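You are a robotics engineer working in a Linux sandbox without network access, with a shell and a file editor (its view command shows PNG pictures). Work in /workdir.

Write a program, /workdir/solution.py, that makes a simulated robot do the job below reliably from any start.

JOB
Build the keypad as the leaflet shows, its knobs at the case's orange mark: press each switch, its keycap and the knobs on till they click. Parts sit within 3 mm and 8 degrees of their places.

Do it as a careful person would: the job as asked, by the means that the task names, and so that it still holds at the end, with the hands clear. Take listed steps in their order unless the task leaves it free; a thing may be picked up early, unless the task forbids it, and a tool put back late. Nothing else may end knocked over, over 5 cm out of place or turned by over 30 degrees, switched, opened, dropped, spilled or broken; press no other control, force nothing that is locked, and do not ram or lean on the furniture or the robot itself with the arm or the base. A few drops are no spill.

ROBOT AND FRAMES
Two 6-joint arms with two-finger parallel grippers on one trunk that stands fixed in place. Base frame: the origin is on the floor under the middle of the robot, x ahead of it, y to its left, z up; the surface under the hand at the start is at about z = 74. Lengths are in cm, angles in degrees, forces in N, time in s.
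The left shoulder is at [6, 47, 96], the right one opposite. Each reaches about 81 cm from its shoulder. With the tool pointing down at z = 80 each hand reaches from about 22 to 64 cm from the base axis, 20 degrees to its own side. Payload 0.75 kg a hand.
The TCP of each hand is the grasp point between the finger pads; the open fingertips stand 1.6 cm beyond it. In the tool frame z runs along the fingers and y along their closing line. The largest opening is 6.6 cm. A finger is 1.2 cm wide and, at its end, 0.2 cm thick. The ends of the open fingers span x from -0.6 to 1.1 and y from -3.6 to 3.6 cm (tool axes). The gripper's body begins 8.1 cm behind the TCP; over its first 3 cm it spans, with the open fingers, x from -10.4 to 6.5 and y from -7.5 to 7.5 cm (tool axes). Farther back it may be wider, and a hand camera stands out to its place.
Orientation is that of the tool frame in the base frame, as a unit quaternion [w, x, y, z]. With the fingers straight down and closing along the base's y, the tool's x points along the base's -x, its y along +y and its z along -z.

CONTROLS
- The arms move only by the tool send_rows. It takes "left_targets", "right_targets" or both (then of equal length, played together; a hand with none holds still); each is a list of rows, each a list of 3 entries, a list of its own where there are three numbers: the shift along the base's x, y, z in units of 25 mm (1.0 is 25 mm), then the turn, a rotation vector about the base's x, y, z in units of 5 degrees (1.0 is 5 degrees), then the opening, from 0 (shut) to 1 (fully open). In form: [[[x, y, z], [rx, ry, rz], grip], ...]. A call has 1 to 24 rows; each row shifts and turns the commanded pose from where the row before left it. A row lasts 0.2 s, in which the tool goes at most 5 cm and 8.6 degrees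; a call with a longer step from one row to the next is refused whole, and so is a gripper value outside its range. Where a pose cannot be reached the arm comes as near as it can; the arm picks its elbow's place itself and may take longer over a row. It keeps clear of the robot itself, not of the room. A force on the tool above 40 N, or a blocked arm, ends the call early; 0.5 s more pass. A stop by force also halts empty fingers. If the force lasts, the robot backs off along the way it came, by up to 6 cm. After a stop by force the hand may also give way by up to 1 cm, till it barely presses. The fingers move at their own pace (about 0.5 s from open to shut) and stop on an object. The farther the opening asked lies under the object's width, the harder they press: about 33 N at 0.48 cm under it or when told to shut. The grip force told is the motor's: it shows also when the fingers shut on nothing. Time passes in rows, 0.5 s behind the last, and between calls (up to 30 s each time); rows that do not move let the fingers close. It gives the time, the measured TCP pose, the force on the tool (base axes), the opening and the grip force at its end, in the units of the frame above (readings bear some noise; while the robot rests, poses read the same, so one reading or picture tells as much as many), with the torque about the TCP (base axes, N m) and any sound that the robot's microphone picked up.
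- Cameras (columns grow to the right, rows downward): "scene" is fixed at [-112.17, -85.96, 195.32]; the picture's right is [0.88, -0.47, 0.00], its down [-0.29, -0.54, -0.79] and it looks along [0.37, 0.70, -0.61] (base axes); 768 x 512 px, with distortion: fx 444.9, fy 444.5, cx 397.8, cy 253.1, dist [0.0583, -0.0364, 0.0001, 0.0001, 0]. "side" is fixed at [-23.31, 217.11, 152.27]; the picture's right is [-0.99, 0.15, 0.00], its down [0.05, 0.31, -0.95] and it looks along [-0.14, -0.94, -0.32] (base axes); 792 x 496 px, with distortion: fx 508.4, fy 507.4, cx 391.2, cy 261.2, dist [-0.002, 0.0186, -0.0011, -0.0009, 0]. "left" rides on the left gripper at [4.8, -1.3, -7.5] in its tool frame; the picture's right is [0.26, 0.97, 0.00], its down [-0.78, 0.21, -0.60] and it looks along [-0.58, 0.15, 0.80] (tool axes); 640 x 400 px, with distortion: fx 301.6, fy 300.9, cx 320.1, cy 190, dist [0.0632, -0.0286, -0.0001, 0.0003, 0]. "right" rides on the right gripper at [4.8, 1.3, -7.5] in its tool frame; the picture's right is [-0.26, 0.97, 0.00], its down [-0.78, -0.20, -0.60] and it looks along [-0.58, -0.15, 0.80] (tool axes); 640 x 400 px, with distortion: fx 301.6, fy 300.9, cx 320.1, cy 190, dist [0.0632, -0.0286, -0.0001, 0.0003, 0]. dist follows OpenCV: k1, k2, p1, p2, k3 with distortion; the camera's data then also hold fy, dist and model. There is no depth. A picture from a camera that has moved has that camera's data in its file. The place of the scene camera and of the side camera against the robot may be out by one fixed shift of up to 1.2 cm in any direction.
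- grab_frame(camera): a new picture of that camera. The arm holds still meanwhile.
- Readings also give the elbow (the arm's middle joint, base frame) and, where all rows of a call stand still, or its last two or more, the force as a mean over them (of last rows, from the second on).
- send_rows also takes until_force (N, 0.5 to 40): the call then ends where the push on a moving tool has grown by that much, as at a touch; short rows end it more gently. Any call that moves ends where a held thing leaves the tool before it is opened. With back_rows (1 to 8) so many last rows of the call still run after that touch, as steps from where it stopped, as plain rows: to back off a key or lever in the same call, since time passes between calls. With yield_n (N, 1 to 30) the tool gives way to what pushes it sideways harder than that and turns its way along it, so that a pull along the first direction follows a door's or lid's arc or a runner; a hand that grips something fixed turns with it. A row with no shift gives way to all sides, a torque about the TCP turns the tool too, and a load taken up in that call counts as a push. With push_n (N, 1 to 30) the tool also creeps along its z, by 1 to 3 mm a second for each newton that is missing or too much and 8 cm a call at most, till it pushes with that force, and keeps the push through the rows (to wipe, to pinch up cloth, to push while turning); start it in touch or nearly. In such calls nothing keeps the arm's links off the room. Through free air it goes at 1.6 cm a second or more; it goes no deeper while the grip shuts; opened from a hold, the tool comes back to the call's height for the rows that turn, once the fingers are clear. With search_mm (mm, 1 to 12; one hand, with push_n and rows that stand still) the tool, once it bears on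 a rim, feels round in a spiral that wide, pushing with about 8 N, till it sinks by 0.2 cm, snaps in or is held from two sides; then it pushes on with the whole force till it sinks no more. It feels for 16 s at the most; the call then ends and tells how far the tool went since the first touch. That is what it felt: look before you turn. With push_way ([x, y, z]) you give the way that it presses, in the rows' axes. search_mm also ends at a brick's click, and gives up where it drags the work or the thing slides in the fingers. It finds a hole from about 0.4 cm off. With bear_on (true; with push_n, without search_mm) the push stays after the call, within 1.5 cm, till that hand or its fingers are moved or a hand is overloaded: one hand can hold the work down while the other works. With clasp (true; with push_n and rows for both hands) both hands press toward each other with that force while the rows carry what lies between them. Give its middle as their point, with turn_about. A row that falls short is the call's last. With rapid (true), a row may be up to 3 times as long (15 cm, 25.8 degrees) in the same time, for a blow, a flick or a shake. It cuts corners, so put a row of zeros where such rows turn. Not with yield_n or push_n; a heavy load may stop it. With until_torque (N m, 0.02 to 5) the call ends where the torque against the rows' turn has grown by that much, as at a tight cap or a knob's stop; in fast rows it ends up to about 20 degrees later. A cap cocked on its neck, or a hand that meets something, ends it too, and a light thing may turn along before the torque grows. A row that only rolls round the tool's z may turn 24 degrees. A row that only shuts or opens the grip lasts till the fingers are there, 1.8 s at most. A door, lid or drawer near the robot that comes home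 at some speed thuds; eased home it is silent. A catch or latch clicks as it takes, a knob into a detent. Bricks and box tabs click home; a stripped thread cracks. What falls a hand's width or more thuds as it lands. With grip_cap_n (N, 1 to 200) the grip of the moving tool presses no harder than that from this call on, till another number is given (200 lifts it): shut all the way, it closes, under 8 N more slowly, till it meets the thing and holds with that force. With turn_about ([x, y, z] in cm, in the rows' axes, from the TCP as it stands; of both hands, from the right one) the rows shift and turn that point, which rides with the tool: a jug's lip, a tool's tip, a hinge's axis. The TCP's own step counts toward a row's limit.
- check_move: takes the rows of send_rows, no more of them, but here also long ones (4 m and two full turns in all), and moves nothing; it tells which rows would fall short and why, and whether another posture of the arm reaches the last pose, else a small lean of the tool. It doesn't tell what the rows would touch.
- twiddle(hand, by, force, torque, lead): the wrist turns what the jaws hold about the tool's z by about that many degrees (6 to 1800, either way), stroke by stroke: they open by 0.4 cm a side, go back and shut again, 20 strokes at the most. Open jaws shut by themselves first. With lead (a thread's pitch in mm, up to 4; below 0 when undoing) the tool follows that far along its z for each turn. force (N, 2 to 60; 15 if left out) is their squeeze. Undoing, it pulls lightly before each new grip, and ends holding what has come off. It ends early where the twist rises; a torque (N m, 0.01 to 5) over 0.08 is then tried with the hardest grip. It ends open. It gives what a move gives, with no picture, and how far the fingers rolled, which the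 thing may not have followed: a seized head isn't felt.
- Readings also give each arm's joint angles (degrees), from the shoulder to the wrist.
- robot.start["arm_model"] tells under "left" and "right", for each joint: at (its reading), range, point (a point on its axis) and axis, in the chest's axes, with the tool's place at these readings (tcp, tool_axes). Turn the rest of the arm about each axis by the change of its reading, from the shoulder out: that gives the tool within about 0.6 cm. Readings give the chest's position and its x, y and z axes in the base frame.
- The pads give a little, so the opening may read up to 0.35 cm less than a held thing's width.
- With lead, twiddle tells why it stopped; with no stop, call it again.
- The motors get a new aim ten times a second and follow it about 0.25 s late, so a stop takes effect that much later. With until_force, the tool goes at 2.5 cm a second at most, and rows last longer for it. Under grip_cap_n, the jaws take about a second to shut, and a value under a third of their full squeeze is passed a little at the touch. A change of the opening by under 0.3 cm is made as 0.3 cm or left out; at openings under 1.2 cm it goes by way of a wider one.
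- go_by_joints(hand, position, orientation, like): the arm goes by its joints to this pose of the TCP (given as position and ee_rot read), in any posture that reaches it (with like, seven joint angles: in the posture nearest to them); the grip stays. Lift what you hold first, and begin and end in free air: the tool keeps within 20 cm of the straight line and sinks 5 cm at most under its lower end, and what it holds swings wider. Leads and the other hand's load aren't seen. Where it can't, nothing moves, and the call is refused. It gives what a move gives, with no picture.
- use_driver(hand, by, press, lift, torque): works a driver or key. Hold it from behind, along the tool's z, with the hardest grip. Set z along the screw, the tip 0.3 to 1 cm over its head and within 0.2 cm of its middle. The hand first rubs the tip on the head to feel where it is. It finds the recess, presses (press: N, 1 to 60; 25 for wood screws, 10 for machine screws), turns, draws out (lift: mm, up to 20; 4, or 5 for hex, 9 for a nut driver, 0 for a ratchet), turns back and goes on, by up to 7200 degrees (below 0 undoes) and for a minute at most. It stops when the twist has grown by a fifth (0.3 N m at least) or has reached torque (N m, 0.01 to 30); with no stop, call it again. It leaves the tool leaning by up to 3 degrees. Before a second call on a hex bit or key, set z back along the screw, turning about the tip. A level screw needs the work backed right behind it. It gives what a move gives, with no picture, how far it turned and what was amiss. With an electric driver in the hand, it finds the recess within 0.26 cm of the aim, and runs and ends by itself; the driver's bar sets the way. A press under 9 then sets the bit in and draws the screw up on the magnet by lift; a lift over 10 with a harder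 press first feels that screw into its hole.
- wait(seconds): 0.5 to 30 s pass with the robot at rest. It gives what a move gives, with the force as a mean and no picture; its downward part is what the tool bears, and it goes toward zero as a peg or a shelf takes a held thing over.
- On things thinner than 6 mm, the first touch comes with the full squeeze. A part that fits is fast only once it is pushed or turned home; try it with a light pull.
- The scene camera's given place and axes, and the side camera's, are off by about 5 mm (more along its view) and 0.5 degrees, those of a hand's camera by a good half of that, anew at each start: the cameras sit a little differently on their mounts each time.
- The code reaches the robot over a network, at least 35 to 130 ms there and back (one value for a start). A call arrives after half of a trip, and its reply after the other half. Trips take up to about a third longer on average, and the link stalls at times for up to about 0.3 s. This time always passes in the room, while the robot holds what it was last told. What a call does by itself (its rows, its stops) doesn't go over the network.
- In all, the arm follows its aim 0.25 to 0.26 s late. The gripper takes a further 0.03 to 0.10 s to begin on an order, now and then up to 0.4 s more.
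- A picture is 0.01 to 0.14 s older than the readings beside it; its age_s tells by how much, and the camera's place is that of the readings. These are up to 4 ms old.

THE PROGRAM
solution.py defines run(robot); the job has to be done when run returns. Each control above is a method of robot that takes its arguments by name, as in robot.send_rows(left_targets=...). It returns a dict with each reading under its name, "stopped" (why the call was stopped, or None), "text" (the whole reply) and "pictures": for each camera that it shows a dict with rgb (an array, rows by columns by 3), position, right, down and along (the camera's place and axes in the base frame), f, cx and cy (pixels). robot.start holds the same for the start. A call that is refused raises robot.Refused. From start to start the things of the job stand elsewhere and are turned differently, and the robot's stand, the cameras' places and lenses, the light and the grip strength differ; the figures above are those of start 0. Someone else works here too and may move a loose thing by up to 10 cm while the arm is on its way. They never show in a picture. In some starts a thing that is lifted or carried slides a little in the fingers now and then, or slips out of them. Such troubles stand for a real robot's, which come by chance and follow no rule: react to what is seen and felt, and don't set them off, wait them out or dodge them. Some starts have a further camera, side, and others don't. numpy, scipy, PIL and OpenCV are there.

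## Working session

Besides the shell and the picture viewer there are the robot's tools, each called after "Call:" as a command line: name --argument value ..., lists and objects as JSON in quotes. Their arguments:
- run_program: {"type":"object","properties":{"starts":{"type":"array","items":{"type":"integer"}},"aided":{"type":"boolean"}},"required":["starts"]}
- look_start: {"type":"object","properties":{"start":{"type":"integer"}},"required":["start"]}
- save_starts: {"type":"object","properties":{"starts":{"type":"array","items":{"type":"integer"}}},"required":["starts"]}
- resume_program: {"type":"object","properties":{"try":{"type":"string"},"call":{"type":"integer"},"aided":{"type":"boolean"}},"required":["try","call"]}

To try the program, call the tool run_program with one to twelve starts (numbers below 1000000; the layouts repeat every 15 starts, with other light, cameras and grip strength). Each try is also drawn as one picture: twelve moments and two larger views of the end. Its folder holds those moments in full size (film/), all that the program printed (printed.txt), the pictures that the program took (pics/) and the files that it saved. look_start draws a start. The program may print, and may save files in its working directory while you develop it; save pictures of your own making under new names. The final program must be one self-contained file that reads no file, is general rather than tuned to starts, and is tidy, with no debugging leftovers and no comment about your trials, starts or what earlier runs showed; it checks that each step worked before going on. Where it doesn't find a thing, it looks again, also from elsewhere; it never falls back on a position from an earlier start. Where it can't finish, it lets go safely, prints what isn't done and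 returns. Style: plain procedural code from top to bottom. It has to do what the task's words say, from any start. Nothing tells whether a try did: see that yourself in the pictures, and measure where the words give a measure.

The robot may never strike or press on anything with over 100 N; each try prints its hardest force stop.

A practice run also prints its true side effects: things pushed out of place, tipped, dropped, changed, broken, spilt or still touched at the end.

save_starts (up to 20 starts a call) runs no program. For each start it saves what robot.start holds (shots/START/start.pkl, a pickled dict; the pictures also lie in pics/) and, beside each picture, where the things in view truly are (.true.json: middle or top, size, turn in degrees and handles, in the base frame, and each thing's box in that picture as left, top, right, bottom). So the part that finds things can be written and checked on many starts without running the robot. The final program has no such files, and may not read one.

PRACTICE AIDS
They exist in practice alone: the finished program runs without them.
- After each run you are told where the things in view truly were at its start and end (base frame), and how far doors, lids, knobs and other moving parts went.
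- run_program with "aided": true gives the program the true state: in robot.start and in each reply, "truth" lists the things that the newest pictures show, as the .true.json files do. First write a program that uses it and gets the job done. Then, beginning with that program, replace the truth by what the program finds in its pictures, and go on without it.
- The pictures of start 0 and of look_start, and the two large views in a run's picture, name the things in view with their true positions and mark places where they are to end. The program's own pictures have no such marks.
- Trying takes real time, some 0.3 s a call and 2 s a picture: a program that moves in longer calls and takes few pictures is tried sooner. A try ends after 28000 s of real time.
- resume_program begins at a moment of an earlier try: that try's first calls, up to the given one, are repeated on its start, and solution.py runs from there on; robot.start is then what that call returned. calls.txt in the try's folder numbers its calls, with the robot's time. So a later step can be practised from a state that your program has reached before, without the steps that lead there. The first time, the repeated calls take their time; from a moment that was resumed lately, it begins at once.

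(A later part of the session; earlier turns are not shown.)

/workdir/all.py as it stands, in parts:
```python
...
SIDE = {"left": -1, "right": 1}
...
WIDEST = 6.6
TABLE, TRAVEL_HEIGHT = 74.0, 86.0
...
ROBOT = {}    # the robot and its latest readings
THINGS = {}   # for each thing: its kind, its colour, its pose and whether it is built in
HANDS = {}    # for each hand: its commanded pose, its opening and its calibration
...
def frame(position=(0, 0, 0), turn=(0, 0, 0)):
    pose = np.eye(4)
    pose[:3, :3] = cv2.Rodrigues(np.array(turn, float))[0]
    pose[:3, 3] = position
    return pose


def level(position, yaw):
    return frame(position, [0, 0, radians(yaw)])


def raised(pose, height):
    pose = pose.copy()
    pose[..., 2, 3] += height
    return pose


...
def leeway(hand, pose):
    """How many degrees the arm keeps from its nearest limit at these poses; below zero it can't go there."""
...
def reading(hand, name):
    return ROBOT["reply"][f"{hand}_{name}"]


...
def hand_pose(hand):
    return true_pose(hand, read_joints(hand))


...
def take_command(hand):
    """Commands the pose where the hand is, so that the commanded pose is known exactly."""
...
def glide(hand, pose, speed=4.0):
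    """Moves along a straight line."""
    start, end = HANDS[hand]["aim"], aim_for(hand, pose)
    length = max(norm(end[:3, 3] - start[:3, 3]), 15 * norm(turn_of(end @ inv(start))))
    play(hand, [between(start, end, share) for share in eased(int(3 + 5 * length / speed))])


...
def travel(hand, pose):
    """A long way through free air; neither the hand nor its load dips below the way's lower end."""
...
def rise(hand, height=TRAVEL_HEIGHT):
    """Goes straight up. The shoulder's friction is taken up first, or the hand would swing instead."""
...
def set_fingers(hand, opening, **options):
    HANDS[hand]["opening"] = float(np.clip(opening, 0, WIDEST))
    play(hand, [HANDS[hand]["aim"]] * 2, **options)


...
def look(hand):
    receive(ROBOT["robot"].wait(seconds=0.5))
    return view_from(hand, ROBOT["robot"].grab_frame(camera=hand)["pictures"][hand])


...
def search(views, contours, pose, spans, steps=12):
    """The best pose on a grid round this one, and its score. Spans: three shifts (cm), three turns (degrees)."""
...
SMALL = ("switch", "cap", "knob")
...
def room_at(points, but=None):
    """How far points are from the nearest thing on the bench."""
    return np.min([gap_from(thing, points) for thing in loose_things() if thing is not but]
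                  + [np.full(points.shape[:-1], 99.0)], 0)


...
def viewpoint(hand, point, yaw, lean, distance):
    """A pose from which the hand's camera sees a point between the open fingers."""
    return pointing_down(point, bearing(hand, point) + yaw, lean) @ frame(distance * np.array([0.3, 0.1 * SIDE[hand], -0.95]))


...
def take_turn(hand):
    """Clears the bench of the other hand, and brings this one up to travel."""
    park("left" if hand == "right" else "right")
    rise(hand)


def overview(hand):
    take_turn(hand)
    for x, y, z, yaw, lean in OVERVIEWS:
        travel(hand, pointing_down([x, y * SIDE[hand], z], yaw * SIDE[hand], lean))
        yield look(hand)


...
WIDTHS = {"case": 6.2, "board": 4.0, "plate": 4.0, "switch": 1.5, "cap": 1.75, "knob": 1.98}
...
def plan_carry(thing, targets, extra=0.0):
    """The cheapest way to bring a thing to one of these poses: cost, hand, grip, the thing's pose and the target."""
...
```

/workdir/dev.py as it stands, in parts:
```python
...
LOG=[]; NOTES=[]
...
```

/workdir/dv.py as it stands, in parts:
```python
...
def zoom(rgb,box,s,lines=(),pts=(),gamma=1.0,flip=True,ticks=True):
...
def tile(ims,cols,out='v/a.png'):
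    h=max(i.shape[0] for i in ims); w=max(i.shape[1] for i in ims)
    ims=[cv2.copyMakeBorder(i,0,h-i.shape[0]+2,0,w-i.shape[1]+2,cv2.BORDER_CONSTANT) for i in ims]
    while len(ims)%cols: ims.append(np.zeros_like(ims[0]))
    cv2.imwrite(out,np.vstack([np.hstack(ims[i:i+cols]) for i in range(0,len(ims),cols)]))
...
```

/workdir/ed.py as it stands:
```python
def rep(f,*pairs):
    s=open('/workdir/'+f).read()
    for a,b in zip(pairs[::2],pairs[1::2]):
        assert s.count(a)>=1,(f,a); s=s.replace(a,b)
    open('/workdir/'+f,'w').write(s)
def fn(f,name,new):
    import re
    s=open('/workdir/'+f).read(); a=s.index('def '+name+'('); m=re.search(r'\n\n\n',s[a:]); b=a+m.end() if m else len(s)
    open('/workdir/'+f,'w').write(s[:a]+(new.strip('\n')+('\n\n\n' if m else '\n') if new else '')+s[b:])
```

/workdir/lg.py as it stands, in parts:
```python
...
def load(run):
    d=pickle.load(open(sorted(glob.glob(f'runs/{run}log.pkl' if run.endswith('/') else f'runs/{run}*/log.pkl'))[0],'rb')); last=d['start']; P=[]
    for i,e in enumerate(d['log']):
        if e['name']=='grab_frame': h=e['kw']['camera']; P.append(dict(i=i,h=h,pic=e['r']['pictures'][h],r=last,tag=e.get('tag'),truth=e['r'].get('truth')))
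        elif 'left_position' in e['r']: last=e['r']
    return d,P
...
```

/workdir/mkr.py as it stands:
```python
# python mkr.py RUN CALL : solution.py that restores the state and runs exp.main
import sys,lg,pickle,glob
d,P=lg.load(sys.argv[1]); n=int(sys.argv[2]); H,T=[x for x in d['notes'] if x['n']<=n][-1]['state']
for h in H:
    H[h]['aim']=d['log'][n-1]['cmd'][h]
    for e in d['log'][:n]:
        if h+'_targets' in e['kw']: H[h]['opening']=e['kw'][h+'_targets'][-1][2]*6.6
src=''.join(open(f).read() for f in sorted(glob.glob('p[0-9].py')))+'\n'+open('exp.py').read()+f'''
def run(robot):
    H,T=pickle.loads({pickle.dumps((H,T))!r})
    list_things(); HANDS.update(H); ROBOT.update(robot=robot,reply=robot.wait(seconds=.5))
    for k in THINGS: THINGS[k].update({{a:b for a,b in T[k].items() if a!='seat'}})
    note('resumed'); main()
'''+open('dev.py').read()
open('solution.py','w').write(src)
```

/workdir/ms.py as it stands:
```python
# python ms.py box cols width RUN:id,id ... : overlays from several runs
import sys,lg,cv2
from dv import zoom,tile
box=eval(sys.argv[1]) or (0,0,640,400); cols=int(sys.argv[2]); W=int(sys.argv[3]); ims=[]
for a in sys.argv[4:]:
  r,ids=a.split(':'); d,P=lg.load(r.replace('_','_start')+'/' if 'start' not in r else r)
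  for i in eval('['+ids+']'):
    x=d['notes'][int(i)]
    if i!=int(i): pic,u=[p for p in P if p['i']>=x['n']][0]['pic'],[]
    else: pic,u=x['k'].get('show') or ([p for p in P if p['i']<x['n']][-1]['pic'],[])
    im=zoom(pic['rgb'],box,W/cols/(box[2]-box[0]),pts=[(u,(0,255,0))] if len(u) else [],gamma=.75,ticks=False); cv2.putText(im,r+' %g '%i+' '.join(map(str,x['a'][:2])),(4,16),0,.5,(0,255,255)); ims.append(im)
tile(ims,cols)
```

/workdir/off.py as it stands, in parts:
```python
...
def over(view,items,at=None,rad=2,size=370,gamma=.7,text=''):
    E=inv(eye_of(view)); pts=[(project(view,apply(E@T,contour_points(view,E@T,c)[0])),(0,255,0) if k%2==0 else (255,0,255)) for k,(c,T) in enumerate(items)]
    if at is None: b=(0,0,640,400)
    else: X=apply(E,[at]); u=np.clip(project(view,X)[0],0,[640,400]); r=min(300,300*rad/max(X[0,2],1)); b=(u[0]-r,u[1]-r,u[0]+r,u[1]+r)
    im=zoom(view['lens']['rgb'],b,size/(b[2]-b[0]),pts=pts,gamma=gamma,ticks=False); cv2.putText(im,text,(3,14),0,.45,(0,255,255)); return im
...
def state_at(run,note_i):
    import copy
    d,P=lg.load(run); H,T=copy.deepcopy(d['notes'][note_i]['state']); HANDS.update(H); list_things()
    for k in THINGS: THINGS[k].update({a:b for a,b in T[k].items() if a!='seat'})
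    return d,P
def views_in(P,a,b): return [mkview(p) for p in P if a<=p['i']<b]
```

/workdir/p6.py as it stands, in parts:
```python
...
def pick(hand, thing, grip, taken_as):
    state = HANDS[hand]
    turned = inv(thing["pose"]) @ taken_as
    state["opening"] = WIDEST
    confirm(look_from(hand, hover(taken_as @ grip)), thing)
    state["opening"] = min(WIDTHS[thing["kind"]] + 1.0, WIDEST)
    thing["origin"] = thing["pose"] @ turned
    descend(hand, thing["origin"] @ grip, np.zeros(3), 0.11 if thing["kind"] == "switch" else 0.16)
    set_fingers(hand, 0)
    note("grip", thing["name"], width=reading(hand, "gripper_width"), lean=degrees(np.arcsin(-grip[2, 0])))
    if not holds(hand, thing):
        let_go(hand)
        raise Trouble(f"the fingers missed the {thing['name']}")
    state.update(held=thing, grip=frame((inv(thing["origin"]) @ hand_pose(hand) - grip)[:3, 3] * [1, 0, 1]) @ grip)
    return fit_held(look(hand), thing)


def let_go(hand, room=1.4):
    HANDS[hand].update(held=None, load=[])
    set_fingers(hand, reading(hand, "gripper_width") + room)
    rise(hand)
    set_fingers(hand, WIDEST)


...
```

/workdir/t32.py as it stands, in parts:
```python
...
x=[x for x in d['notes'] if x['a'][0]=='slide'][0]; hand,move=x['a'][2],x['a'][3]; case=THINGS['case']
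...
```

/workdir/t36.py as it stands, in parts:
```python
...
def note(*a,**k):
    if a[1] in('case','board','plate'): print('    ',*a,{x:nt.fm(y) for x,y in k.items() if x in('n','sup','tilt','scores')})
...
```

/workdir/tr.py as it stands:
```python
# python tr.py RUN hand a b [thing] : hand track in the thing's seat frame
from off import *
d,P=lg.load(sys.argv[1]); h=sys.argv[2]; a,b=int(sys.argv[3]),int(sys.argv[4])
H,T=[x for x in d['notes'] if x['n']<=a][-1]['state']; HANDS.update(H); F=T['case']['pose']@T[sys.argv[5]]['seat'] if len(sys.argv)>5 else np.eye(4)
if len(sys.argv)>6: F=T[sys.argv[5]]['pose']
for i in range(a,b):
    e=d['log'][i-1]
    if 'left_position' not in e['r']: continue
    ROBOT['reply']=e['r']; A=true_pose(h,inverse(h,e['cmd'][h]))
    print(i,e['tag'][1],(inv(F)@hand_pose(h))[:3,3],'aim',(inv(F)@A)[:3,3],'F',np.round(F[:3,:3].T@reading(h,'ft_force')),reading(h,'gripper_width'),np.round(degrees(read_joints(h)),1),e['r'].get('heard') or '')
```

```bash
cd /workdir && python tr.py 034_start22/ right 223 264 "red switch" 1; python - <<'EOF'
import lg
d,P=lg.load('034_start22/'); last={}
for p in P:
    for t in p['truth'] or []:
        if 'switch' in t['name'] and 'plate' not in t['name']:
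            s=(t['centre'],t['yaw'],t['tilt'])
            if last.get(t['name'])!=s: print(p['i'],t['name'],s,t['foot_top_z']); last[t['name']]=s
print(d['log'][228]['r']['text'])
EOF
```

```text
224 glide [ 0.07 -0.16  4.25] aim [0.27 0.19 6.67] F [-20. -16.   3.] 2.51 [ 34.4  72.9  32.5  23.8  48.5 126.7] 
225 steer [ 0.02 -0.2   3.52] aim [0.35 0.19 5.27] F [-17. -16.   4.] 2.51 [ 34.4  73.7  32.3  24.   48.2 126.4] 
226 steer [ 0.02 -0.15  2.86] aim [0.34 0.27 4.69] F [-15. -13.   4.] 2.51 [ 34.5  74.3  32.3  24.2  47.6 126. ] 
227 steer [ 0.04 -0.04  1.81] aim [0.36 0.37 3.95] F [-19. -17.   5.] 2.51 [ 34.5  75.8  31.3  24.4  47.2 125.9] 
228 steer [0.02 0.04 1.14] aim [0.37 0.44 2.97] F [-15. -15.   5.] 2.51 [ 34.6  76.6  31.1  24.6  46.5 125.6] 
229 set_fingers [0.14 0.12 1.22] aim [0.38 0.46 2.15] F [-2. -1. -0.] 1.34 [ 34.5  76.6  31.2  25.   46.  125.3] 
230 set_fingers [0.13 0.07 1.2 ] aim [0.13 0.12 1.23] F [10.  8. -1.] 2.75 [ 34.5  76.5  31.3  24.9  46.  125.3] 
231 rise [0.73 0.49 9.6 ] aim [0.13 0.12 1.23] F [-1. -1. -7.] 2.75 [ 34.6  72.   24.1  21.   56.7 131.1] 
232 set_fingers [0.72 0.5  9.71] aim [ 0.83  0.63 12.1 ] F [-2.  0. -7.] 6.54 [ 34.6  71.9  23.9  21.   56.9 131.1] 
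233 recover [0.5  0.32 9.69] aim [ 0.83  0.63 12.1 ] F [-22. -19.   0.] 6.54 [ 34.6  72.   23.4  20.7  58.3 131.6] 
234 glide [0.1  0.02 5.8 ] aim [ 0.73  0.49 10.71] F [5. 5. 3.] 6.54 [ 34.6  71.9  31.4  23.   50.3 127.5] 
235 look_from [0.09 0.   5.75] aim [0.34 0.19 6.66] F [5. 4. 3.] 6.54 [ 34.6  71.9  31.5  23.   50.2 127.5] 
237 glide [ 0.18 -0.01  4.56] aim [0.34 0.19 6.66] F [-4. -4.  4.] 2.54 [ 34.7  72.4  33.1  23.2  47.5 129. ] 
238 steer [ 0.14 -0.06  3.32] aim [0.44 0.29 5.27] F [-4. -4.  3.] 2.54 [ 34.7  73.6  33.1  23.2  46.6 128.8] 
239 steer [ 0.03 -0.04  2.7 ] aim [0.41 0.34 4.38] F [-12. -11.   5.] 2.54 [ 34.8  74.1  33.   23.3  46.3 128.7] 
240 steer [0.11 0.05 1.79] aim [0.41 0.41 3.83] F [-17. -15.   5.] 2.54 [ 34.8  75.5  32.1  23.4  45.9 128.6] 
241 steer [0.18 0.13 1.25] aim [0.47 0.47 3.  ] F [-10.  -9.   5.] 2.54 [ 34.9  76.1  32.   23.4  45.  128.2] 
242 rise [0.23 0.04 7.72] aim [0.49 0.5  2.21] F [-0. -1. -8.] 2.54 [ 34.9  71.2  28.7  20.2  53.7 132.7] 
243 glide [0.13 0.19 4.58] aim [ 0.87  0.69 12.1 ] F [-2. -1.  4.] 2.54 [ 34.9  72.5  32.8  22.7  47.4 129.3] 
244 steer [0.13 0.16 3.66] aim [0.44 0.29 5.27] F [-0. -1.  5.] 2.54 [ 34.9  73.3  33.1  23.1  46.4 128.7] 
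245 steer [0.13 0.12 2.79] aim [0.45 0.24 4.36] F [-0. -0.  5.] 2.54 [ 34.9  74.1  33.1  23.5  45.6 128.1] 
246 steer [0.09 0.07 1.75] aim [0.45 0.21 3.46] F [-1. -2.  4.] 2.54 [ 34.9  75.1  33.2  23.9  44.7 127.5] 
247 steer [-0.02 -0.04  0.69] aim [0.46 0.19 2.54] F [-15. -12.   6.] 2.54 [ 34.9  76.1  33.1  24.1  44.3 127.2] 
248 rise [0.12 0.02 7.7 ] aim [0.48 0.19 1.8 ] F [-1.  0. -8.] 2.54 [ 34.8  71.2  28.7  20.7  54.1 132.3] 
249 glide [0.19 0.12 4.71] aim [ 0.7   0.53 12.09] F [3. 3. 4.] 2.54 [ 34.8  72.3  33.   23.   47.3 129. ] 
250 steer [0.22 0.07 3.54] aim [0.44 0.29 5.27] F [ 0. -0.  5.] 2.54 [ 34.8  73.4  33.1  23.1  46.2 128.6] 
251 steer [ 0.16 -0.    2.66] aim [0.41 0.27 4.23] F [-2. -2.  4.] 2.54 [ 34.8  74.2  33.1  23.3  45.7 128.2] 
252 steer [ 0.15 -0.01  1.96] aim [0.37 0.28 3.46] F [-1. -1.  5.] 2.54 [ 34.8  74.9  33.2  23.6  45.  127.7] 
253 steer [ 0.03 -0.12  0.58] aim [0.36 0.32 2.66] F [-10. -10.   4.] 2.54 [ 34.8  76.2  33.1  23.8  44.2 127.4] 
254 rise [ 0.08 -0.12  7.61] aim [0.36 0.36 1.7 ] F [-0. -1. -7.] 2.54 [ 34.8  70.8  29.6  20.5  53.7 132.3] 
255 glide [0.21 0.05 4.45] aim [ 0.75  0.46 12.09] F [-11. -10.   4.] 2.54 [ 34.8  72.4  33.3  22.8  46.9 129.1] 
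256 steer [ 0.25 -0.    3.77] aim [0.44 0.29 5.27] F [-1. -0.  4.] 2.54 [ 34.8  73.1  33.3  22.7  46.3 129. ] 
257 steer [ 0.16 -0.04  2.71] aim [0.41 0.31 4.49] F [-6. -5.  5.] 2.54 [ 34.9  74.   33.3  23.   45.6 128.6] 
258 steer [ 0.06 -0.11  1.54] aim [0.35 0.36 3.49] F [-17. -15.   6.] 2.54 [ 34.9  75.2  33.2  23.2  45.  128.3] 
259 steer [0.1  0.05 1.01] aim [0.34 0.42 2.65] F [-18. -16.   4.] 2.54 [ 35.   76.   32.6  23.4  44.6 128.1] 
260 set_fingers [0.16 0.12 1.03] aim [0.39 0.52 2.12] F [6. 6. 4.] 1.42 [ 34.9  76.1  32.7  23.7  44.2 127.8] 
261 pick [0.16 0.11 1.01] aim [0.39 0.52 2.12] F [6. 4. 5.] 1.42 [ 34.9  76.1  32.7  23.7  44.2 127.8] 
263 rise [0.28 0.11 7.78] aim [0.39 0.52 2.12] F [ 0. -0. -7.] 1.41 [ 34.9  71.3  28.4  20.2  53.8 132.8] 
5 red key switch ([58.1, -2.1, 75.6], -96.0, 0) [74.7, 76.5]
5 yellow key switch ([59.2, 8.6, 75.6], -96.0, 0) [74.7, 76.5]
5 green key switch ([57.7, -5.7, 75.6], -96.0, 0) [74.7, 76.5]
5 blue key switch ([58.8, 5.0, 75.6], -96.0, 0) [74.7, 76.5]
5 purple key switch ([58.5, 1.4, 75.6], -96.0, 0) [74.7, 76.5]
14 switch holder ([58.5, 1.4, 74.4], -96.0, 0) [74.0, 74.9]
235 red key switch ([58.2, -2.1, 75.6], -98.0, 0) [74.7, 76.5]
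235 yellow key switch ([59.2, 8.7, 75.6], -96.0, 0) [74.7, 76.5]
235 green key switch ([53.4, -4.0, 74.8], -112.0, 80) [73.9, 75.7]
235 blue key switch ([58.8, 5.1, 75.6], -98.0, 0) [74.7, 76.5]
235 purple key switch ([58.0, 1.6, 75.8], -96.0, 19) [74.7, 76.8]
235 switch holder ([58.5, 1.5, 74.4], -95.0, 0) [74.0, 74.9]
261 red key switch ([58.2, -1.9, 75.7], -102.0, 4) [74.7, 76.6]
261 purple key switch ([58.1, 1.6, 75.8], -96.0, 18) [74.7, 76.8]
261 switch holder ([58.5, 1.6, 74.4], -95.0, 0) [74.0, 74.9]
268 red key switch ([36.4, 1.7, 81.7], -135.0, 3) [80.8, 82.6]
268 yellow key switch ([59.2, 8.6, 75.6], -96.0, 0) [74.7, 76.5]
268 blue key switch ([58.8, 5.0, 75.6], -98.0, 0) [74.7, 76.5]
268 purple key switch ([58.0, 1.5, 75.8], -97.0, 18) [74.7, 76.8]
268 switch holder ([58.4, 1.5, 74.4], -96.0, 0) [74.0, 74.9]
287 red key switch ([36.3, 1.6, 76.5], -138.0, 0) [75.6, 77.4]
307 red key switch ([36.3, 1.6, 76.4], -138.0, 0) [75.5, 77.3]
329 purple key switch ([58.0, 1.5, 75.8], -97.0, 17) [74.7, 76.8]
336 yellow key switch ([38.1, 3.0, 81.2], 131.0, 5) [80.2, 82.1]
336 blue key switch ([58.7, 5.1, 75.6], -98.0, 0) [74.7, 76.5]
336 purple key switch ([58.0, 1.6, 75.7], -96.0, 16) [74.7, 76.8]
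336 switch holder ([58.4, 1.6, 74.4], -95.0, 0) [74.0, 74.9]
349 red key switch ([36.4, 1.4, 76.4], -137.0, 0) [75.5, 77.3]
349 yellow key switch ([38.1, 2.9, 76.5], 132.0, 0) [75.6, 77.4]
372 yellow key switch ([38.1, 2.8, 76.4], 132.0, 0) [75.5, 77.3]
time_s: 393.5
left_position: [32.32, 44.19, 93.38]
left_ee_rot: [0.008, 0.021, 1.0, 0.004]
left_ft_force: [-2.0, 1.1, -3.0]
left_mean force: [6.89, -1.65, -2.52]
left_torque: [-0.09, -0.32, 0.0]
left_gripper_width: 6.43
left_gripper_force: 0.1
left_joint angles: [6.6, -12.6, 0.0, 128.8, -0.7, 63.1, 4.4]
left_elbow: [5.32, 47.12, 126.59]
right_position: [58.19, -3.71, 77.3]
right_ee_rot: [-0.144, 0.755, 0.588, 0.25]
right_ft_force: [-1.9, -0.8, 0.0]
right_mean force: [-16.45, -12.33, 7.15]
right_torque: [0.08, -0.42, -0.12]
right_gripper_width: 1.34
right_gripper_force: 27.3
right_joint angles: [34.6, 65.4, 0.0, 42.4, 25.0, 46.0, 125.3]
right_elbow: [30.51, -30.1, 103.1]
right joints allow a turn about the tool's z of: [50.0, -300.0]
chest position: [-0.02, 0.0, 95.99]
chest axes: [[1.0, 0.0, 0.0001], [0.0, 1.0, 0.0], [-0.0001, 0.0, 1.0]]
stops so far: 1, the hardest at 40 N
stopped in row 1 (right hand): the force on the tool passed its limit at 40 N (the readings are from after the stop); the commanded pose is now the measured one
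```

```bash
cd /workdir && python ms.py 0 2 1400 034_22:67,72,78,98
```

```text
(no output)
```

View /workdir/v/a.png

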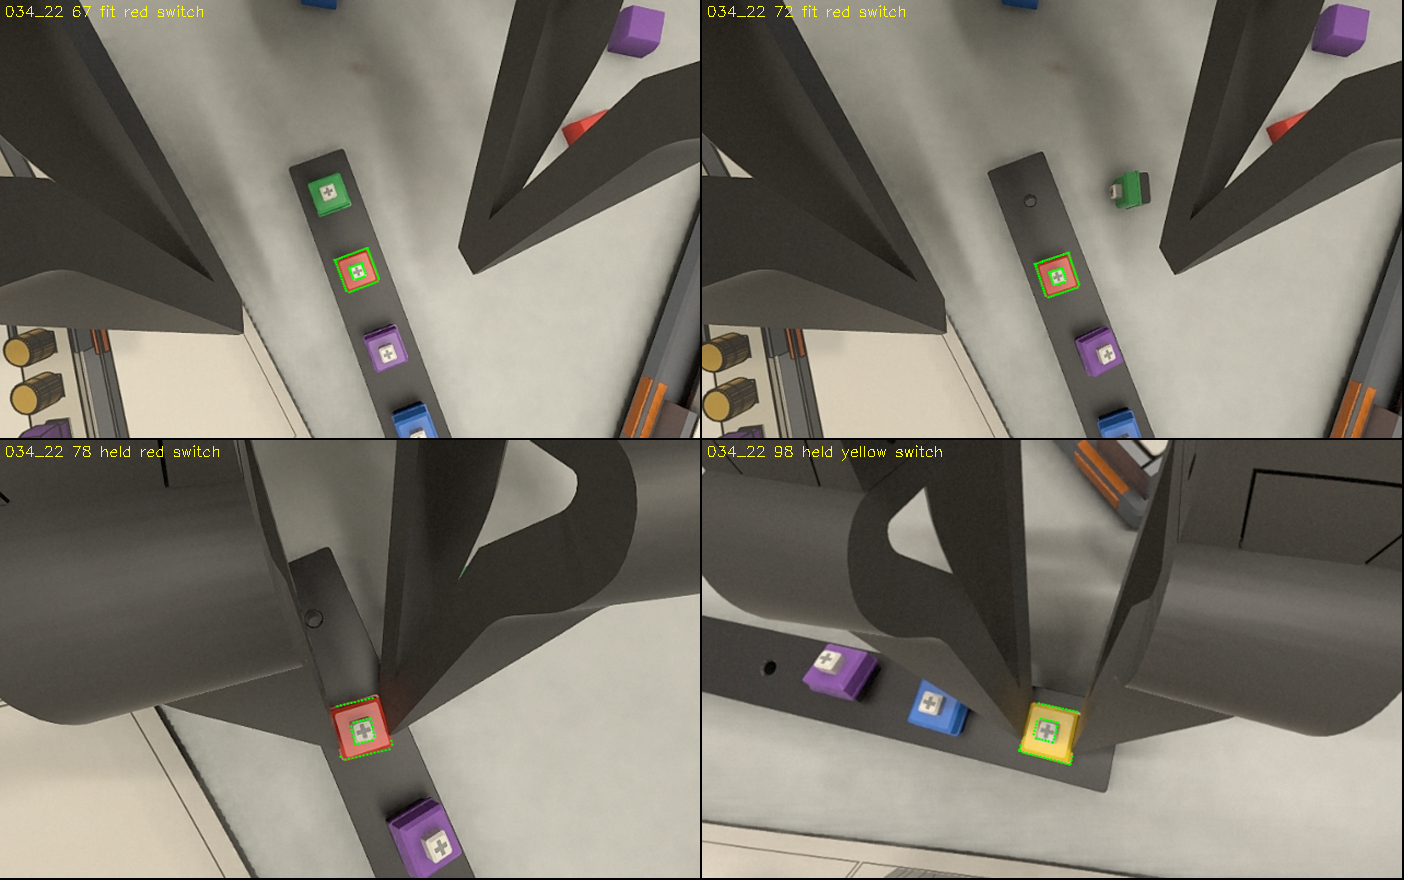

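```bash
cd /workdir && sed -i 's/ROBOT.update(robot=robot,reply=robot.wait(seconds=.5))/ROBOT.update(robot=robot,sounds=[],hand="right",reply=robot.wait(seconds=.5))/' mkr.py && cat > exp.py <<'EOF'
def tell(h,tag,key='switch'):
    r=ROBOT['robot'].grab_frame(camera=h)
    print(tag,[(t['name'][:3],t['centre'],t['yaw'],t['tilt']) for t in r['truth'] if key in t['name'] and 'plate' not in t['name']],reading(h,'ft_force'),reading(h,'gripper_width'),reading(h,'gripper_force'))
def main():
    h='right'; tell(h,'before')
    for cap in (4,12,200):
        try: set_fingers(h,0,grip_cap_n=cap)
        except Trouble: print('stopped')
        tell(h,cap)
    rise(h); tell(h,'up')
EOF
python mkr.py 034_start22/ 228; sed -n 226,232p runs/034_start22/calls.txt | cut -c1-150
```

```text
226 390.0 s send_rows
227 391.3 s send_rows
228 392.6 s send_rows
229 393.5 s send_rows
230 394.8 s send_rows
231 398.3 s send_rows
232 399.6 s send_rows
```

Call:
resume_program --try "034_start22" --call 228 --aided true

```text
start 22: the program ran to its end; ended at 402 s after 10 calls; force stops 0; side effects: pad switch red is still touched; picture: runs/035_start22/film.png
truly, at the start (base frame, cm): keypad case middle [51.0, 18.0, 75.1], turned 89.0 degrees; keypad board middle [46.5, 42.3, 76.7], turned -97.0 degrees; switch plate middle [54.4, 41.4, 76.0], turned -97.0 degrees; red key switch middle [58.1, -2.1, 75.6], turned -96.0 degrees; yellow key switch middle [59.2, 8.6, 75.6], turned -96.0 degrees; green key switch middle [57.7, -5.7, 75.6], turned -96.0 degrees; blue key switch middle [58.8, 5.0, 75.6], turned -96.0 degrees; purple key switch middle [58.5, 1.4, 75.6], turned -96.0 degrees; red keycap middle [45.1, -2.9, 74.5], turned -95.0 degrees; yellow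 keycap middle [36.6, -9.8, 74.5], turned -40.0 degrees; green keycap middle [40.6, 4.8, 74.5], turned 72.0 degrees; blue keycap middle [53.4, -15.4, 74.5], turned 144.0 degrees; purple keycap middle [40.9, -6.4, 74.5], turned -128.0 degrees; brass knob middle [31.3, -3.7, 74.8], turned -163.0 degrees; brass knob middle [43.6, -10.5, 74.8], turned 12.0 degrees; switch holder middle [58.5, 1.4, 74.4], turned -96.0 degrees
truly, at the end (base frame, cm): keypad case middle [41.8, 6.5, 75.1], turned 41.0 degrees; keypad board middle [41.8, 6.5, 76.4], turned 41.0 degrees; switch plate middle [41.8, 6.5, 75.9], turned 41.0 degrees; red key switch middle [58.1, -2.1, 81.3], turned -101.0 degrees; yellow key switch middle [59.2, 8.5, 75.6], turned -97.0 degrees; green key switch middle [57.5, -5.8, 75.6], turned -97.0 degrees; blue key switch middle [58.8, 4.9, 75.6], turned -97.0 degrees; purple key switch middle [58.4, 1.4, 75.6], turned -97.0 degrees; red keycap middle [45.1, -2.9, 74.5], turned -95.0 degrees; yellow keycap middle [36.6, -9.8, 74.5], turned -40.0 degrees; green keycap middle [32.9, 12.1, 74.5], turned -150.0 degrees; blue keycap middle [53.4, -15.4, 74.5], turned 144.0 degrees; purple keycap middle [40.9, -6.4, 74.5], turned -128.0 degrees; brass knob middle [31.3, -3.7, 74.8], turned -163.0 degrees; brass knob middle [43.6, -10.5, 74.8], turned 12.0 degrees; switch holder middle [58.4, 1.4, 74.4], turned -97.0 degrees
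before [('red', [58.1, -2.1, 75.6], -96.0, 0), ('yel', [59.2, 8.6, 75.6], -96.0, 0), ('gre', [57.7, -5.7, 75.6], -96.0, 0), ('blu', [58.8, 5.0, 75.6], -96.0, 0), ('pur', [58.5, 1.4, 75.6], -96.0, 0), ('swi', [58.5, 1.4, 74.4], -96.0, 0)] [-16.5, -10.9, 4.9] 2.51 0.0
4 [('red', [58.1, -2.1, 75.6], -99.0, 0), ('yel', [59.2, 8.6, 75.6], -96.0, 0), ('gre', [57.7, -5.7, 75.6], -96.0, 0), ('blu', [58.8, 5.0, 75.6], -96.0, 0), ('pur', [58.5, 1.4, 75.6], -96.0, 0), ('swi', [58.5, 1.4, 74.4], -96.0, 0)] [-3.0, -1.3, 4.8] 1.42 5.3
12 [('red', [58.1, -2.1, 75.6], -99.0, 0), ('yel', [59.2, 8.6, 75.6], -96.0, 0), ('gre', [57.7, -5.7, 75.6], -96.0, 0), ('blu', [58.8, 5.0, 75.6], -96.0, 0), ('pur', [58.5, 1.4, 75.6], -96.0, 0), ('swi', [58.5, 1.4, 74.4], -96.0, 0)] [-1.1, -1.8, 3.6] 1.41 10.6
200 [('red', [58.1, -2.1, 75.6], -99.0, 0), ('yel', [59.2, 8.6, 75.6], -96.0, 0), ('gre', [57.7, -5.7, 75.6], -96.0, 0), ('blu', [58.9, 5.0, 75.6], -96.0, 0), ('pur', [58.5, 1.4, 75.6], -96.0, 0), ('swi', [58.5, 1.4, 74.4], -96.0, 0)] [-1.6, -1.5, 3.7] 1.36 28.1
up [('red', [58.1, -2.1, 81.3], -101.0, 1), ('yel', [59.2, 8.5, 75.6], -97.0, 0), ('gre', [57.5, -5.8, 75.6], -97.0, 0), ('blu', [58.8, 4.9, 75.6], -97.0, 0), ('pur', [58.4, 1.4, 75.6], -97.0, 0), ('swi', [58.4, 1.4, 74.4], -97.0, 0)] [-0.4, -0.5, -7.2] 1.34 27.6
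[]
```

```bash
cd /workdir && cat > exp.py <<'EOF'
def tell(h,tag,key='switch'):
    r=ROBOT['robot'].grab_frame(camera=h)
    print(tag,[(t['name'][:3],t['centre'],t['yaw'],t['tilt']) for t in r['truth'] if key in t['name'] and 'plate' not in t['name']],reading(h,'ft_force'),reading(h,'gripper_width'),reading(h,'gripper_force'))
def main():
    h='right'; tell(h,'after stop')
EOF
python mkr.py 034_start22/ 229
```

```text
(no output)
```

Call:
resume_program --try "034_start22" --call 229 --aided true

```text
start 22: the program ran to its end; ended at 395 s after 2 calls; force stops 1, the hardest at 40 N; side effects: pad switch red is still touched; picture: runs/036_start22/film.png
truly, at the start (base frame, cm): keypad case middle [51.0, 18.0, 75.1], turned 89.0 degrees; keypad board middle [46.5, 42.3, 76.7], turned -97.0 degrees; switch plate middle [54.4, 41.4, 76.0], turned -97.0 degrees; red key switch middle [58.1, -2.1, 75.6], turned -96.0 degrees; yellow key switch middle [59.2, 8.6, 75.6], turned -96.0 degrees; green key switch middle [57.7, -5.7, 75.6], turned -96.0 degrees; blue key switch middle [58.8, 5.0, 75.6], turned -96.0 degrees; purple key switch middle [58.5, 1.4, 75.6], turned -96.0 degrees; red keycap middle [45.1, -2.9, 74.5], turned -95.0 degrees; yellow keycap middle [36.6, -9.8, 74.5], turned -40.0 degrees; green keycap middle [40.6, 4.8, 74.5], turned 72.0 degrees; blue keycap middle [53.4, -15.4, 74.5], turned 144.0 degrees; purple keycap middle [40.9, -6.4, 74.5], turned -128.0 degrees; brass knob middle [31.3, -3.7, 74.8], turned -163.0 degrees; brass knob middle [43.6, -10.5, 74.8], turned 12.0 degrees; switch holder middle [58.5, 1.4, 74.4], turned -96.0 degrees
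truly, at the end (base frame, cm): keypad case middle [41.8, 6.5, 75.1], turned 41.0 degrees; keypad board middle [41.8, 6.5, 76.4], turned 41.0 degrees; switch plate middle [41.8, 6.5, 75.9], turned 41.0 degrees; red key switch middle [58.2, -1.9, 75.8], turned -107.0 degrees; purple key switch middle [58.0, 1.6, 75.8], turned -96.0 degrees; red keycap middle [45.1, -2.9, 74.5], turned -95.0 degrees; yellow keycap middle [36.6, -9.8, 74.5], turned -40.0 degrees; green keycap middle [32.9, 12.1, 74.5], turned -150.0 degrees; blue keycap middle [53.4, -15.4, 74.5], turned 144.0 degrees; purple keycap middle [40.9, -6.4, 74.5], turned -128.0 degrees; brass knob middle [31.3, -3.7, 74.8], turned -163.0 degrees; brass knob middle [43.6, -10.5, 74.8], turned 12.0 degrees; switch holder middle [58.5, 1.5, 74.4], turned -95.0 degrees; leaflet middle [73.0, 3.6, 87.3], turned -88.0 degrees; plate rest middle [50.4, 41.9, 74.9], turned -97.0 degrees; lithium cell middle [53.8, 77.3, 77.6], turned -90.0 degrees
after stop [('red', [58.2, -1.9, 75.8], -107.0, 11), ('pur', [58.0, 1.6, 75.8], -96.0, 19), ('swi', [58.5, 1.5, 74.4], -95.0, 0)] [-1.8, 0.0, -1.1] 1.34 27.9
[]
```

```bash
cd /workdir && cat > tl.py <<'EOF'
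# python tl.py RUN regex : timeline of true poses
import lg,sys,re
d,P=lg.load(sys.argv[1]); last={}; seen=set()
for p in P:
    for t in p['truth'] or []:
        if re.search(sys.argv[2],t['name']):
            s=(t['centre'],t['yaw'],t['tilt'])
            if str(s) not in seen: print(p['i'],t['name'],s,t['foot_top_z']); seen.add(str(s))
EOF
python tl.py 034_start36/ "green key s|purple key s"; python tl.py 034_start14/ "yellow keyc" | head -3;  python tl.py 034_start38/ "blue keyc" | head -3; python - <<'EOF'
from dv import zoom,tile
import cv2
a=cv2.imread('runs/034_start36/film/'+sorted(__import__('os').listdir('runs/034_start36/film'))[0]); print(sorted(__import__('os').listdir('runs/034_start36/film')),a.shape)
a=cv2.imread('start0/pics/000_side.png')[...,::-1]
cv2.imwrite('v/a.png',zoom(a,(180,150,460,340),5,gamma=.7,ticks=False))
EOF
```

```text
5 green key switch ([65.1, -21.5, 75.6], -81.0, 0) [74.7, 76.5]
14 purple key switch ([64.0, -14.4, 75.6], -81.0, 0) [74.7, 76.5]
401 green key switch ([65.2, -21.5, 75.6], -81.0, 1) [74.8, 76.5]
412 green key switch ([77.4, -24.7, 74.9], 60.0, 20) [73.8, 76.0]
412 purple key switch ([63.9, -14.5, 75.6], -93.0, 0) [74.7, 76.5]
5 yellow keycap ([43.8, -24.5, 74.5], 1.0, 0) [74.0, 75.1]
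531 yellow keycap ([49.5, -23.2, 74.5], 4.0, 0) [74.0, 75.1]
592 yellow keycap ([49.5, -23.1, 74.5], 4.0, 0) [74.0, 75.1]
5 blue keycap ([62.0, -26.8, 74.5], -165.0, 0) [74.0, 75.1]
639 blue keycap ([67.4, -31.3, 74.5], -180.0, 0) [74.0, 75.1]
701 blue keycap ([67.5, -31.4, 74.6], -180.0, 0) [74.0, 75.1]
['00_0s.png', '01_38s.png', '02_91s.png', '03_152s.png', '04_215s.png', '05_334s.png', '06_465s.png', '07_716s.png', '08_838s.png', '09_983s.png', '10_1218s.png', '11_1423s.png'] (400, 640, 3)
```

View /workdir/v/a.png

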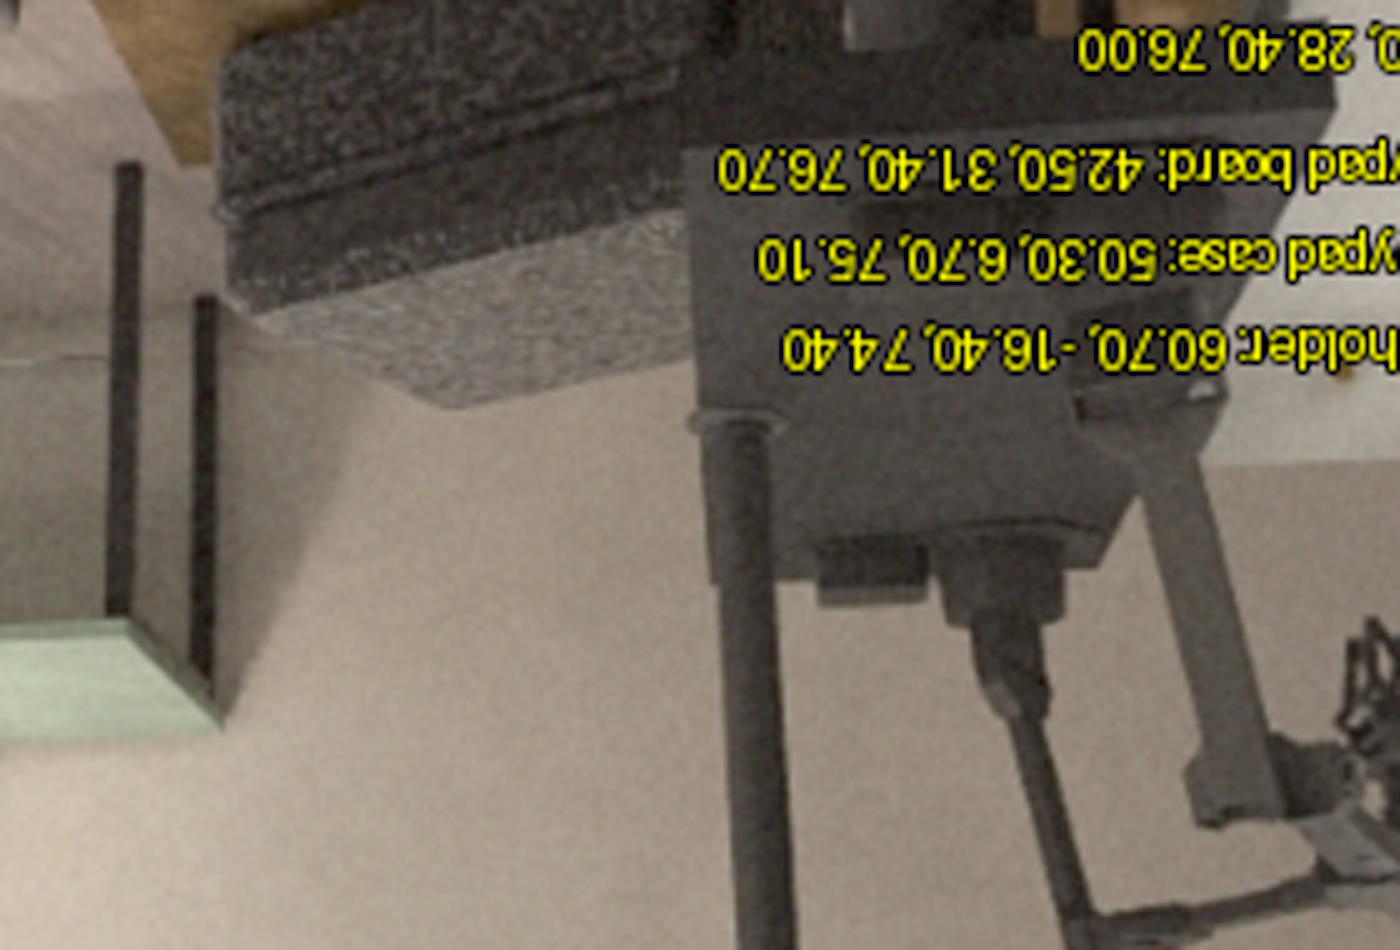

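```bash
cd /workdir && python - <<'EOF'
from ed import *
rep('p6.py','''    set_fingers(hand, 0)
    note("grip"''','''    # Fingers that snap shut on a switch jolt its neighbours off the holder.
    set_fingers(hand, 0, grip_cap_n=4)
    set_fingers(hand, 0, grip_cap_n=200)
    note("grip"''')
EOF
cat > exp.py <<'EOF'
TN=lambda n:('brass knob' if 'knob' in n else n.replace(' switch',' key switch').replace(' cap',' keycap'))
def main():
    rng=np.random.default_rng(int(ROBOT['reply']['time_s']))
    parts=[t for t in THINGS.values() if t['kind'] in SMALL]
    spots=[np.array([x,y,TABLE]) for x in (30,38,46) for y in range(-30,31,8)]
    spots=[p for p in spots if room_at(p)>4.5]
    print(len(spots))
    for t,p in zip(parts,spots*2):
        try:
            cost,hand,grip,taken,target=plan_carry(t,np.array([level(p,y) for y in range(0,360,30)]))
            if np.isinf(cost):
                cost,hand,grip,taken,target=plan_carry(t,np.array([level(q,y) for q in spots for y in range(0,360,30)]))
            pick(hand,t,grip,taken); rise(hand); travel(hand,raised(target@grip,9)@frame(turn=radians(rng.normal(0,6,3))))
            HANDS[hand].update(held=None,load=[],opening=WIDTHS[t['kind']]+.4)
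            glide(hand,frame([*rng.normal(0,2,2),1])@hand_pose(hand),8); set_fingers(hand,WIDEST)
        except Trouble as e: print(e); let_go(ROBOT['hand']); take_command(ROBOT['hand'])
    note('dropped')
    T={}
    for h in SIDE:
        for v in overview(h):
            for t in LOG[-1]['r']['truth']:
                if 'key switch' in t['name'] or 'keycap' in t['name'] or 'knob' in t['name']: T[t['name']+(str(np.round(np.array(t['centre'][:2])/3)) if 'knob' in t['name'] else '')]=t
    note('overviewed')
    for n,t in sorted(T.items(),key=lambda x:x[1]['centre'][1]):
        print(n,t['centre'],t['tilt'],t['foot_top_z']); h='right' if t['centre'][1]<0 else 'left'; take_turn(h); note('close',n,t=t)
        for yaw in (0,120,-120):
            for lean in (0,-15,15,-30,30):
                pose=viewpoint(h,np.array(t['centre']),yaw,lean,8)
                if leeway(h,pose)>1: travel(h,pose); look(h); break
EOF
python nt.py 034_start14/ found | head -1;python nt.py 034_start38/ found | head -1; python mkr.py 034_start14/ 85
```

```text
#22 c88 found [] 
#22 c88 found [] 
```

Call:
resume_program --try "034_start14" --call 85 --aided true

```text
start 14: the program crashed; ended at 119 s after 1 calls; force stops 0; side effects: none; picture: runs/037_start14/film.png
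truly, at the start (base frame, cm): keypad case middle [50.3, 6.9, 75.1], turned -4.0 degrees; keypad board middle [49.5, 37.2, 76.7], turned -101.0 degrees; switch plate middle [57.4, 35.6, 76.0], turned -101.0 degrees; red key switch middle [58.7, -23.5, 75.6], turned -80.0 degrees; yellow key switch middle [56.9, -12.8, 75.6], turned -80.0 degrees; green key switch middle [59.3, -27.0, 75.6], turned -80.0 degrees; blue key switch middle [57.5, -16.4, 75.6], turned -80.0 degrees; purple key switch middle [58.1, -19.9, 75.6], turned -80.0 degrees; red keycap middle [43.3, -2.7, 74.5], turned -167.0 degrees; yellow keycap middle [43.8, -24.5, 74.5], turned 1.0 degrees; green keycap middle [52.7, -3.8, 74.5], turned 38.0 degrees; blue keycap middle [62.2, -35.4, 74.5], turned 27.0 degrees; purple keycap middle [50.2, -18.7, 74.5], turned 77.0 degrees; brass knob middle [49.5, -13.9, 74.8], turned 172.0 degrees; brass knob middle [40.9, -9.1, 74.8], turned 175.0 degrees; switch holder middle [58.1, -19.9, 74.4], turned -80.0 degrees
truly, at the end (base frame, cm): keypad case middle [50.3, 6.9, 75.1], turned -4.0 degrees; keypad board middle [49.5, 37.2, 76.7], turned -101.0 degrees; switch plate middle [57.4, 35.6, 76.0], turned -101.0 degrees; red key switch middle [58.7, -23.5, 75.6], turned -80.0 degrees; yellow key switch middle [56.9, -12.8, 75.6], turned -80.0 degrees; green key switch middle [59.3, -27.0, 75.6], turned -80.0 degrees; blue key switch middle [57.5, -16.4, 75.6], turned -80.0 degrees; purple key switch middle [58.1, -19.9, 75.6], turned -80.0 degrees; red keycap middle [43.3, -2.7, 74.5], turned -167.0 degrees; yellow keycap middle [43.8, -24.5, 74.5], turned 1.0 degrees; green keycap middle [52.7, -3.8, 74.5], turned 38.0 degrees; blue keycap middle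 [62.2, -35.4, 74.5], turned 27.0 degrees; purple keycap middle [50.2, -18.7, 74.5], turned 77.0 degrees; brass knob middle [49.5, -13.9, 74.8], turned 172.0 degrees; brass knob middle [40.9, -9.1, 74.8], turned 175.0 degrees; switch holder middle [58.1, -19.9, 74.4], turned -80.0 degrees
24
[]
Traceback (most recent call last):
  File "solution.py", line 1385, in run
    try: _run(Spy(robot))
         ~~~~^^^^^^^^^^^^
  File "solution.py", line 1362, in run
    note('resumed'); main()
                     ~~~~^^
  File "solution.py", line 1337, in main
    cost,hand,grip,taken,target=plan_carry(t,np.array([level(p,y) for y in range(0,360,30)]))
                                ~~~~~~~~~~^^^^^^^^^^^^^^^^^^^^^^^^^^^^^^^^^^^^^^^^^^^^^^^^^^^
  File "solution.py", line 951, in plan_carry
    grips, poses, _ = options = pick_options(hand, thing)
                                ~~~~~~~~~~~~^^^^^^^^^^^^^
  File "solution.py", line 929, in pick_options
    poses = np.array([thing["pose"] @ level([0, 0, 0], quarter + extra) for quarter, extra in turns])
                      ~~~~~~~~~~~~~~^~~~~~~~~~~~~~~~~~~~~~~~~~~~~~~~~~~
ValueError: matmul: Input operand 0 does not have enough dimensions (has 0, gufunc core with signature (n?,k),(k,m?)->(n?,m?) requires 1)
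```

```bash
cd /workdir && python mkr.py 034_start14/ 88
```

```text
(no output)
```

Call:
resume_program --try "034_start14" --call 88 --aided true

```text
start 14: the program ran to its end; ended at 914 s after 417 calls; force stops 0; side effects: none; picture: runs/038_start14/film.png
truly, at the start (base frame, cm): keypad case middle [50.3, 6.9, 75.1], turned -4.0 degrees; keypad board middle [49.5, 37.2, 76.7], turned -101.0 degrees; switch plate middle [57.4, 35.6, 76.0], turned -101.0 degrees; red key switch middle [58.7, -23.5, 75.6], turned -80.0 degrees; yellow key switch middle [56.9, -12.8, 75.6], turned -80.0 degrees; green key switch middle [59.3, -27.0, 75.6], turned -80.0 degrees; blue key switch middle [57.5, -16.4, 75.6], turned -80.0 degrees; purple key switch middle [58.1, -19.9, 75.6], turned -80.0 degrees; red keycap middle [43.3, -2.7, 74.5], turned -167.0 degrees; yellow keycap middle [43.8, -24.5, 74.5], turned 1.0 degrees; green keycap middle [52.7, -3.8, 74.5], turned 38.0 degrees; blue keycap middle [62.2, -35.4, 74.5], turned 27.0 degrees; purple keycap middle [50.2, -18.7, 74.5], turned 77.0 degrees; brass knob middle [49.5, -13.9, 74.8], turned 172.0 degrees; brass knob middle [40.9, -9.1, 74.8], turned 175.0 degrees; switch holder middle [58.1, -19.9, 74.4], turned -80.0 degrees
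truly, at the end (base frame, cm): keypad case middle [50.3, 6.9, 75.1], turned -4.0 degrees; keypad board middle [49.5, 37.2, 76.7], turned -101.0 degrees; switch plate middle [57.4, 35.6, 76.0], turned -101.0 degrees; red key switch middle [30.2, -32.6, 74.8], turned -141.0 degrees; yellow key switch middle [21.9, -27.2, 74.8], turned -114.0 degrees; green key switch middle [30.5, -13.9, 74.9], turned -48.0 degrees; blue key switch middle [32.9, 1.3, 74.8], turned 179.0 degrees; purple key switch middle [32.8, 5.2, 74.8], turned -109.0 degrees; red keycap middle [49.1, -1.4, 74.5], turned -167.0 degrees; yellow keycap middle [33.0, 18.3, 74.6], turned -120.0 degrees; green keycap middle [29.2, 26.5, 74.9], turned 179.0 degrees; blue keycap middle [38.4, -31.3, 74.5], turned -146.0 degrees; purple keycap middle [33.3, -22.4, 74.6], turned -43.0 degrees; brass knob middle [45.7, -29.4, 74.8], turned -45.0 degrees; brass knob middle [41.8, 26.8, 74.8], turned 144.0 degrees; plate rest middle [53.4, 36.4, 74.9], turned -101.0 degrees
14
the fingers missed the red cap
the right hand can't reach that far
red key switch [30.2, -32.6, 74.8] 136 [73.6, 76.0]
blue keycap [38.4, -31.3, 74.5] 0 [74.0, 75.1]
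brass knob[ 15. -10.] [45.7, -29.4, 74.8] 0 [74.0, 75.6]
yellow key switch [21.9, -27.2, 74.8] 97 [73.9, 75.7]
purple keycap [33.3, -22.4, 74.6] 180 [74.0, 75.1]
green key switch [30.5, -13.9, 74.9] 0 [74.0, 75.8]
red keycap [49.1, -1.4, 74.5] 0 [74.0, 75.1]
blue key switch [32.9, 1.3, 74.8] 80 [73.9, 75.7]
purple key switch [32.8, 5.2, 74.8] 97 [73.9, 75.7]
yellow keycap [33.0, 18.3, 74.6] 180 [74.0, 75.1]
green keycap [29.2, 26.5, 74.9] 106 [73.9, 75.9]
brass knob[14.  9.] [41.8, 26.8, 74.8] 180 [74.0, 75.6]
[]
```

```bash
cd /workdir && cat > t39.py <<'EOF'
from off import *
def close_sets(run):
    d,P=state_at(run,-1); N=[x for x in d['notes'] if x['a'][0]=='close']; ends=[x['n'] for x in N[1:]]+[1e9]
    return [(x['a'][1],x['k']['t'],views_in(P,x['n'],e)) for x,e in zip(N,ends)]
if __name__=='__main__':
    ims=[]
    for n,t,V in close_sets(sys.argv[1]):
        for v in (V*3)[:3]: ims.append(over(v,[],at=t['centre'],rad=2.4,size=172,text=n[:3]+' %d'%t['tilt']))
    tile(ims,9)
EOF
python t39.py 038_start14/
```

```text
(no output)
```

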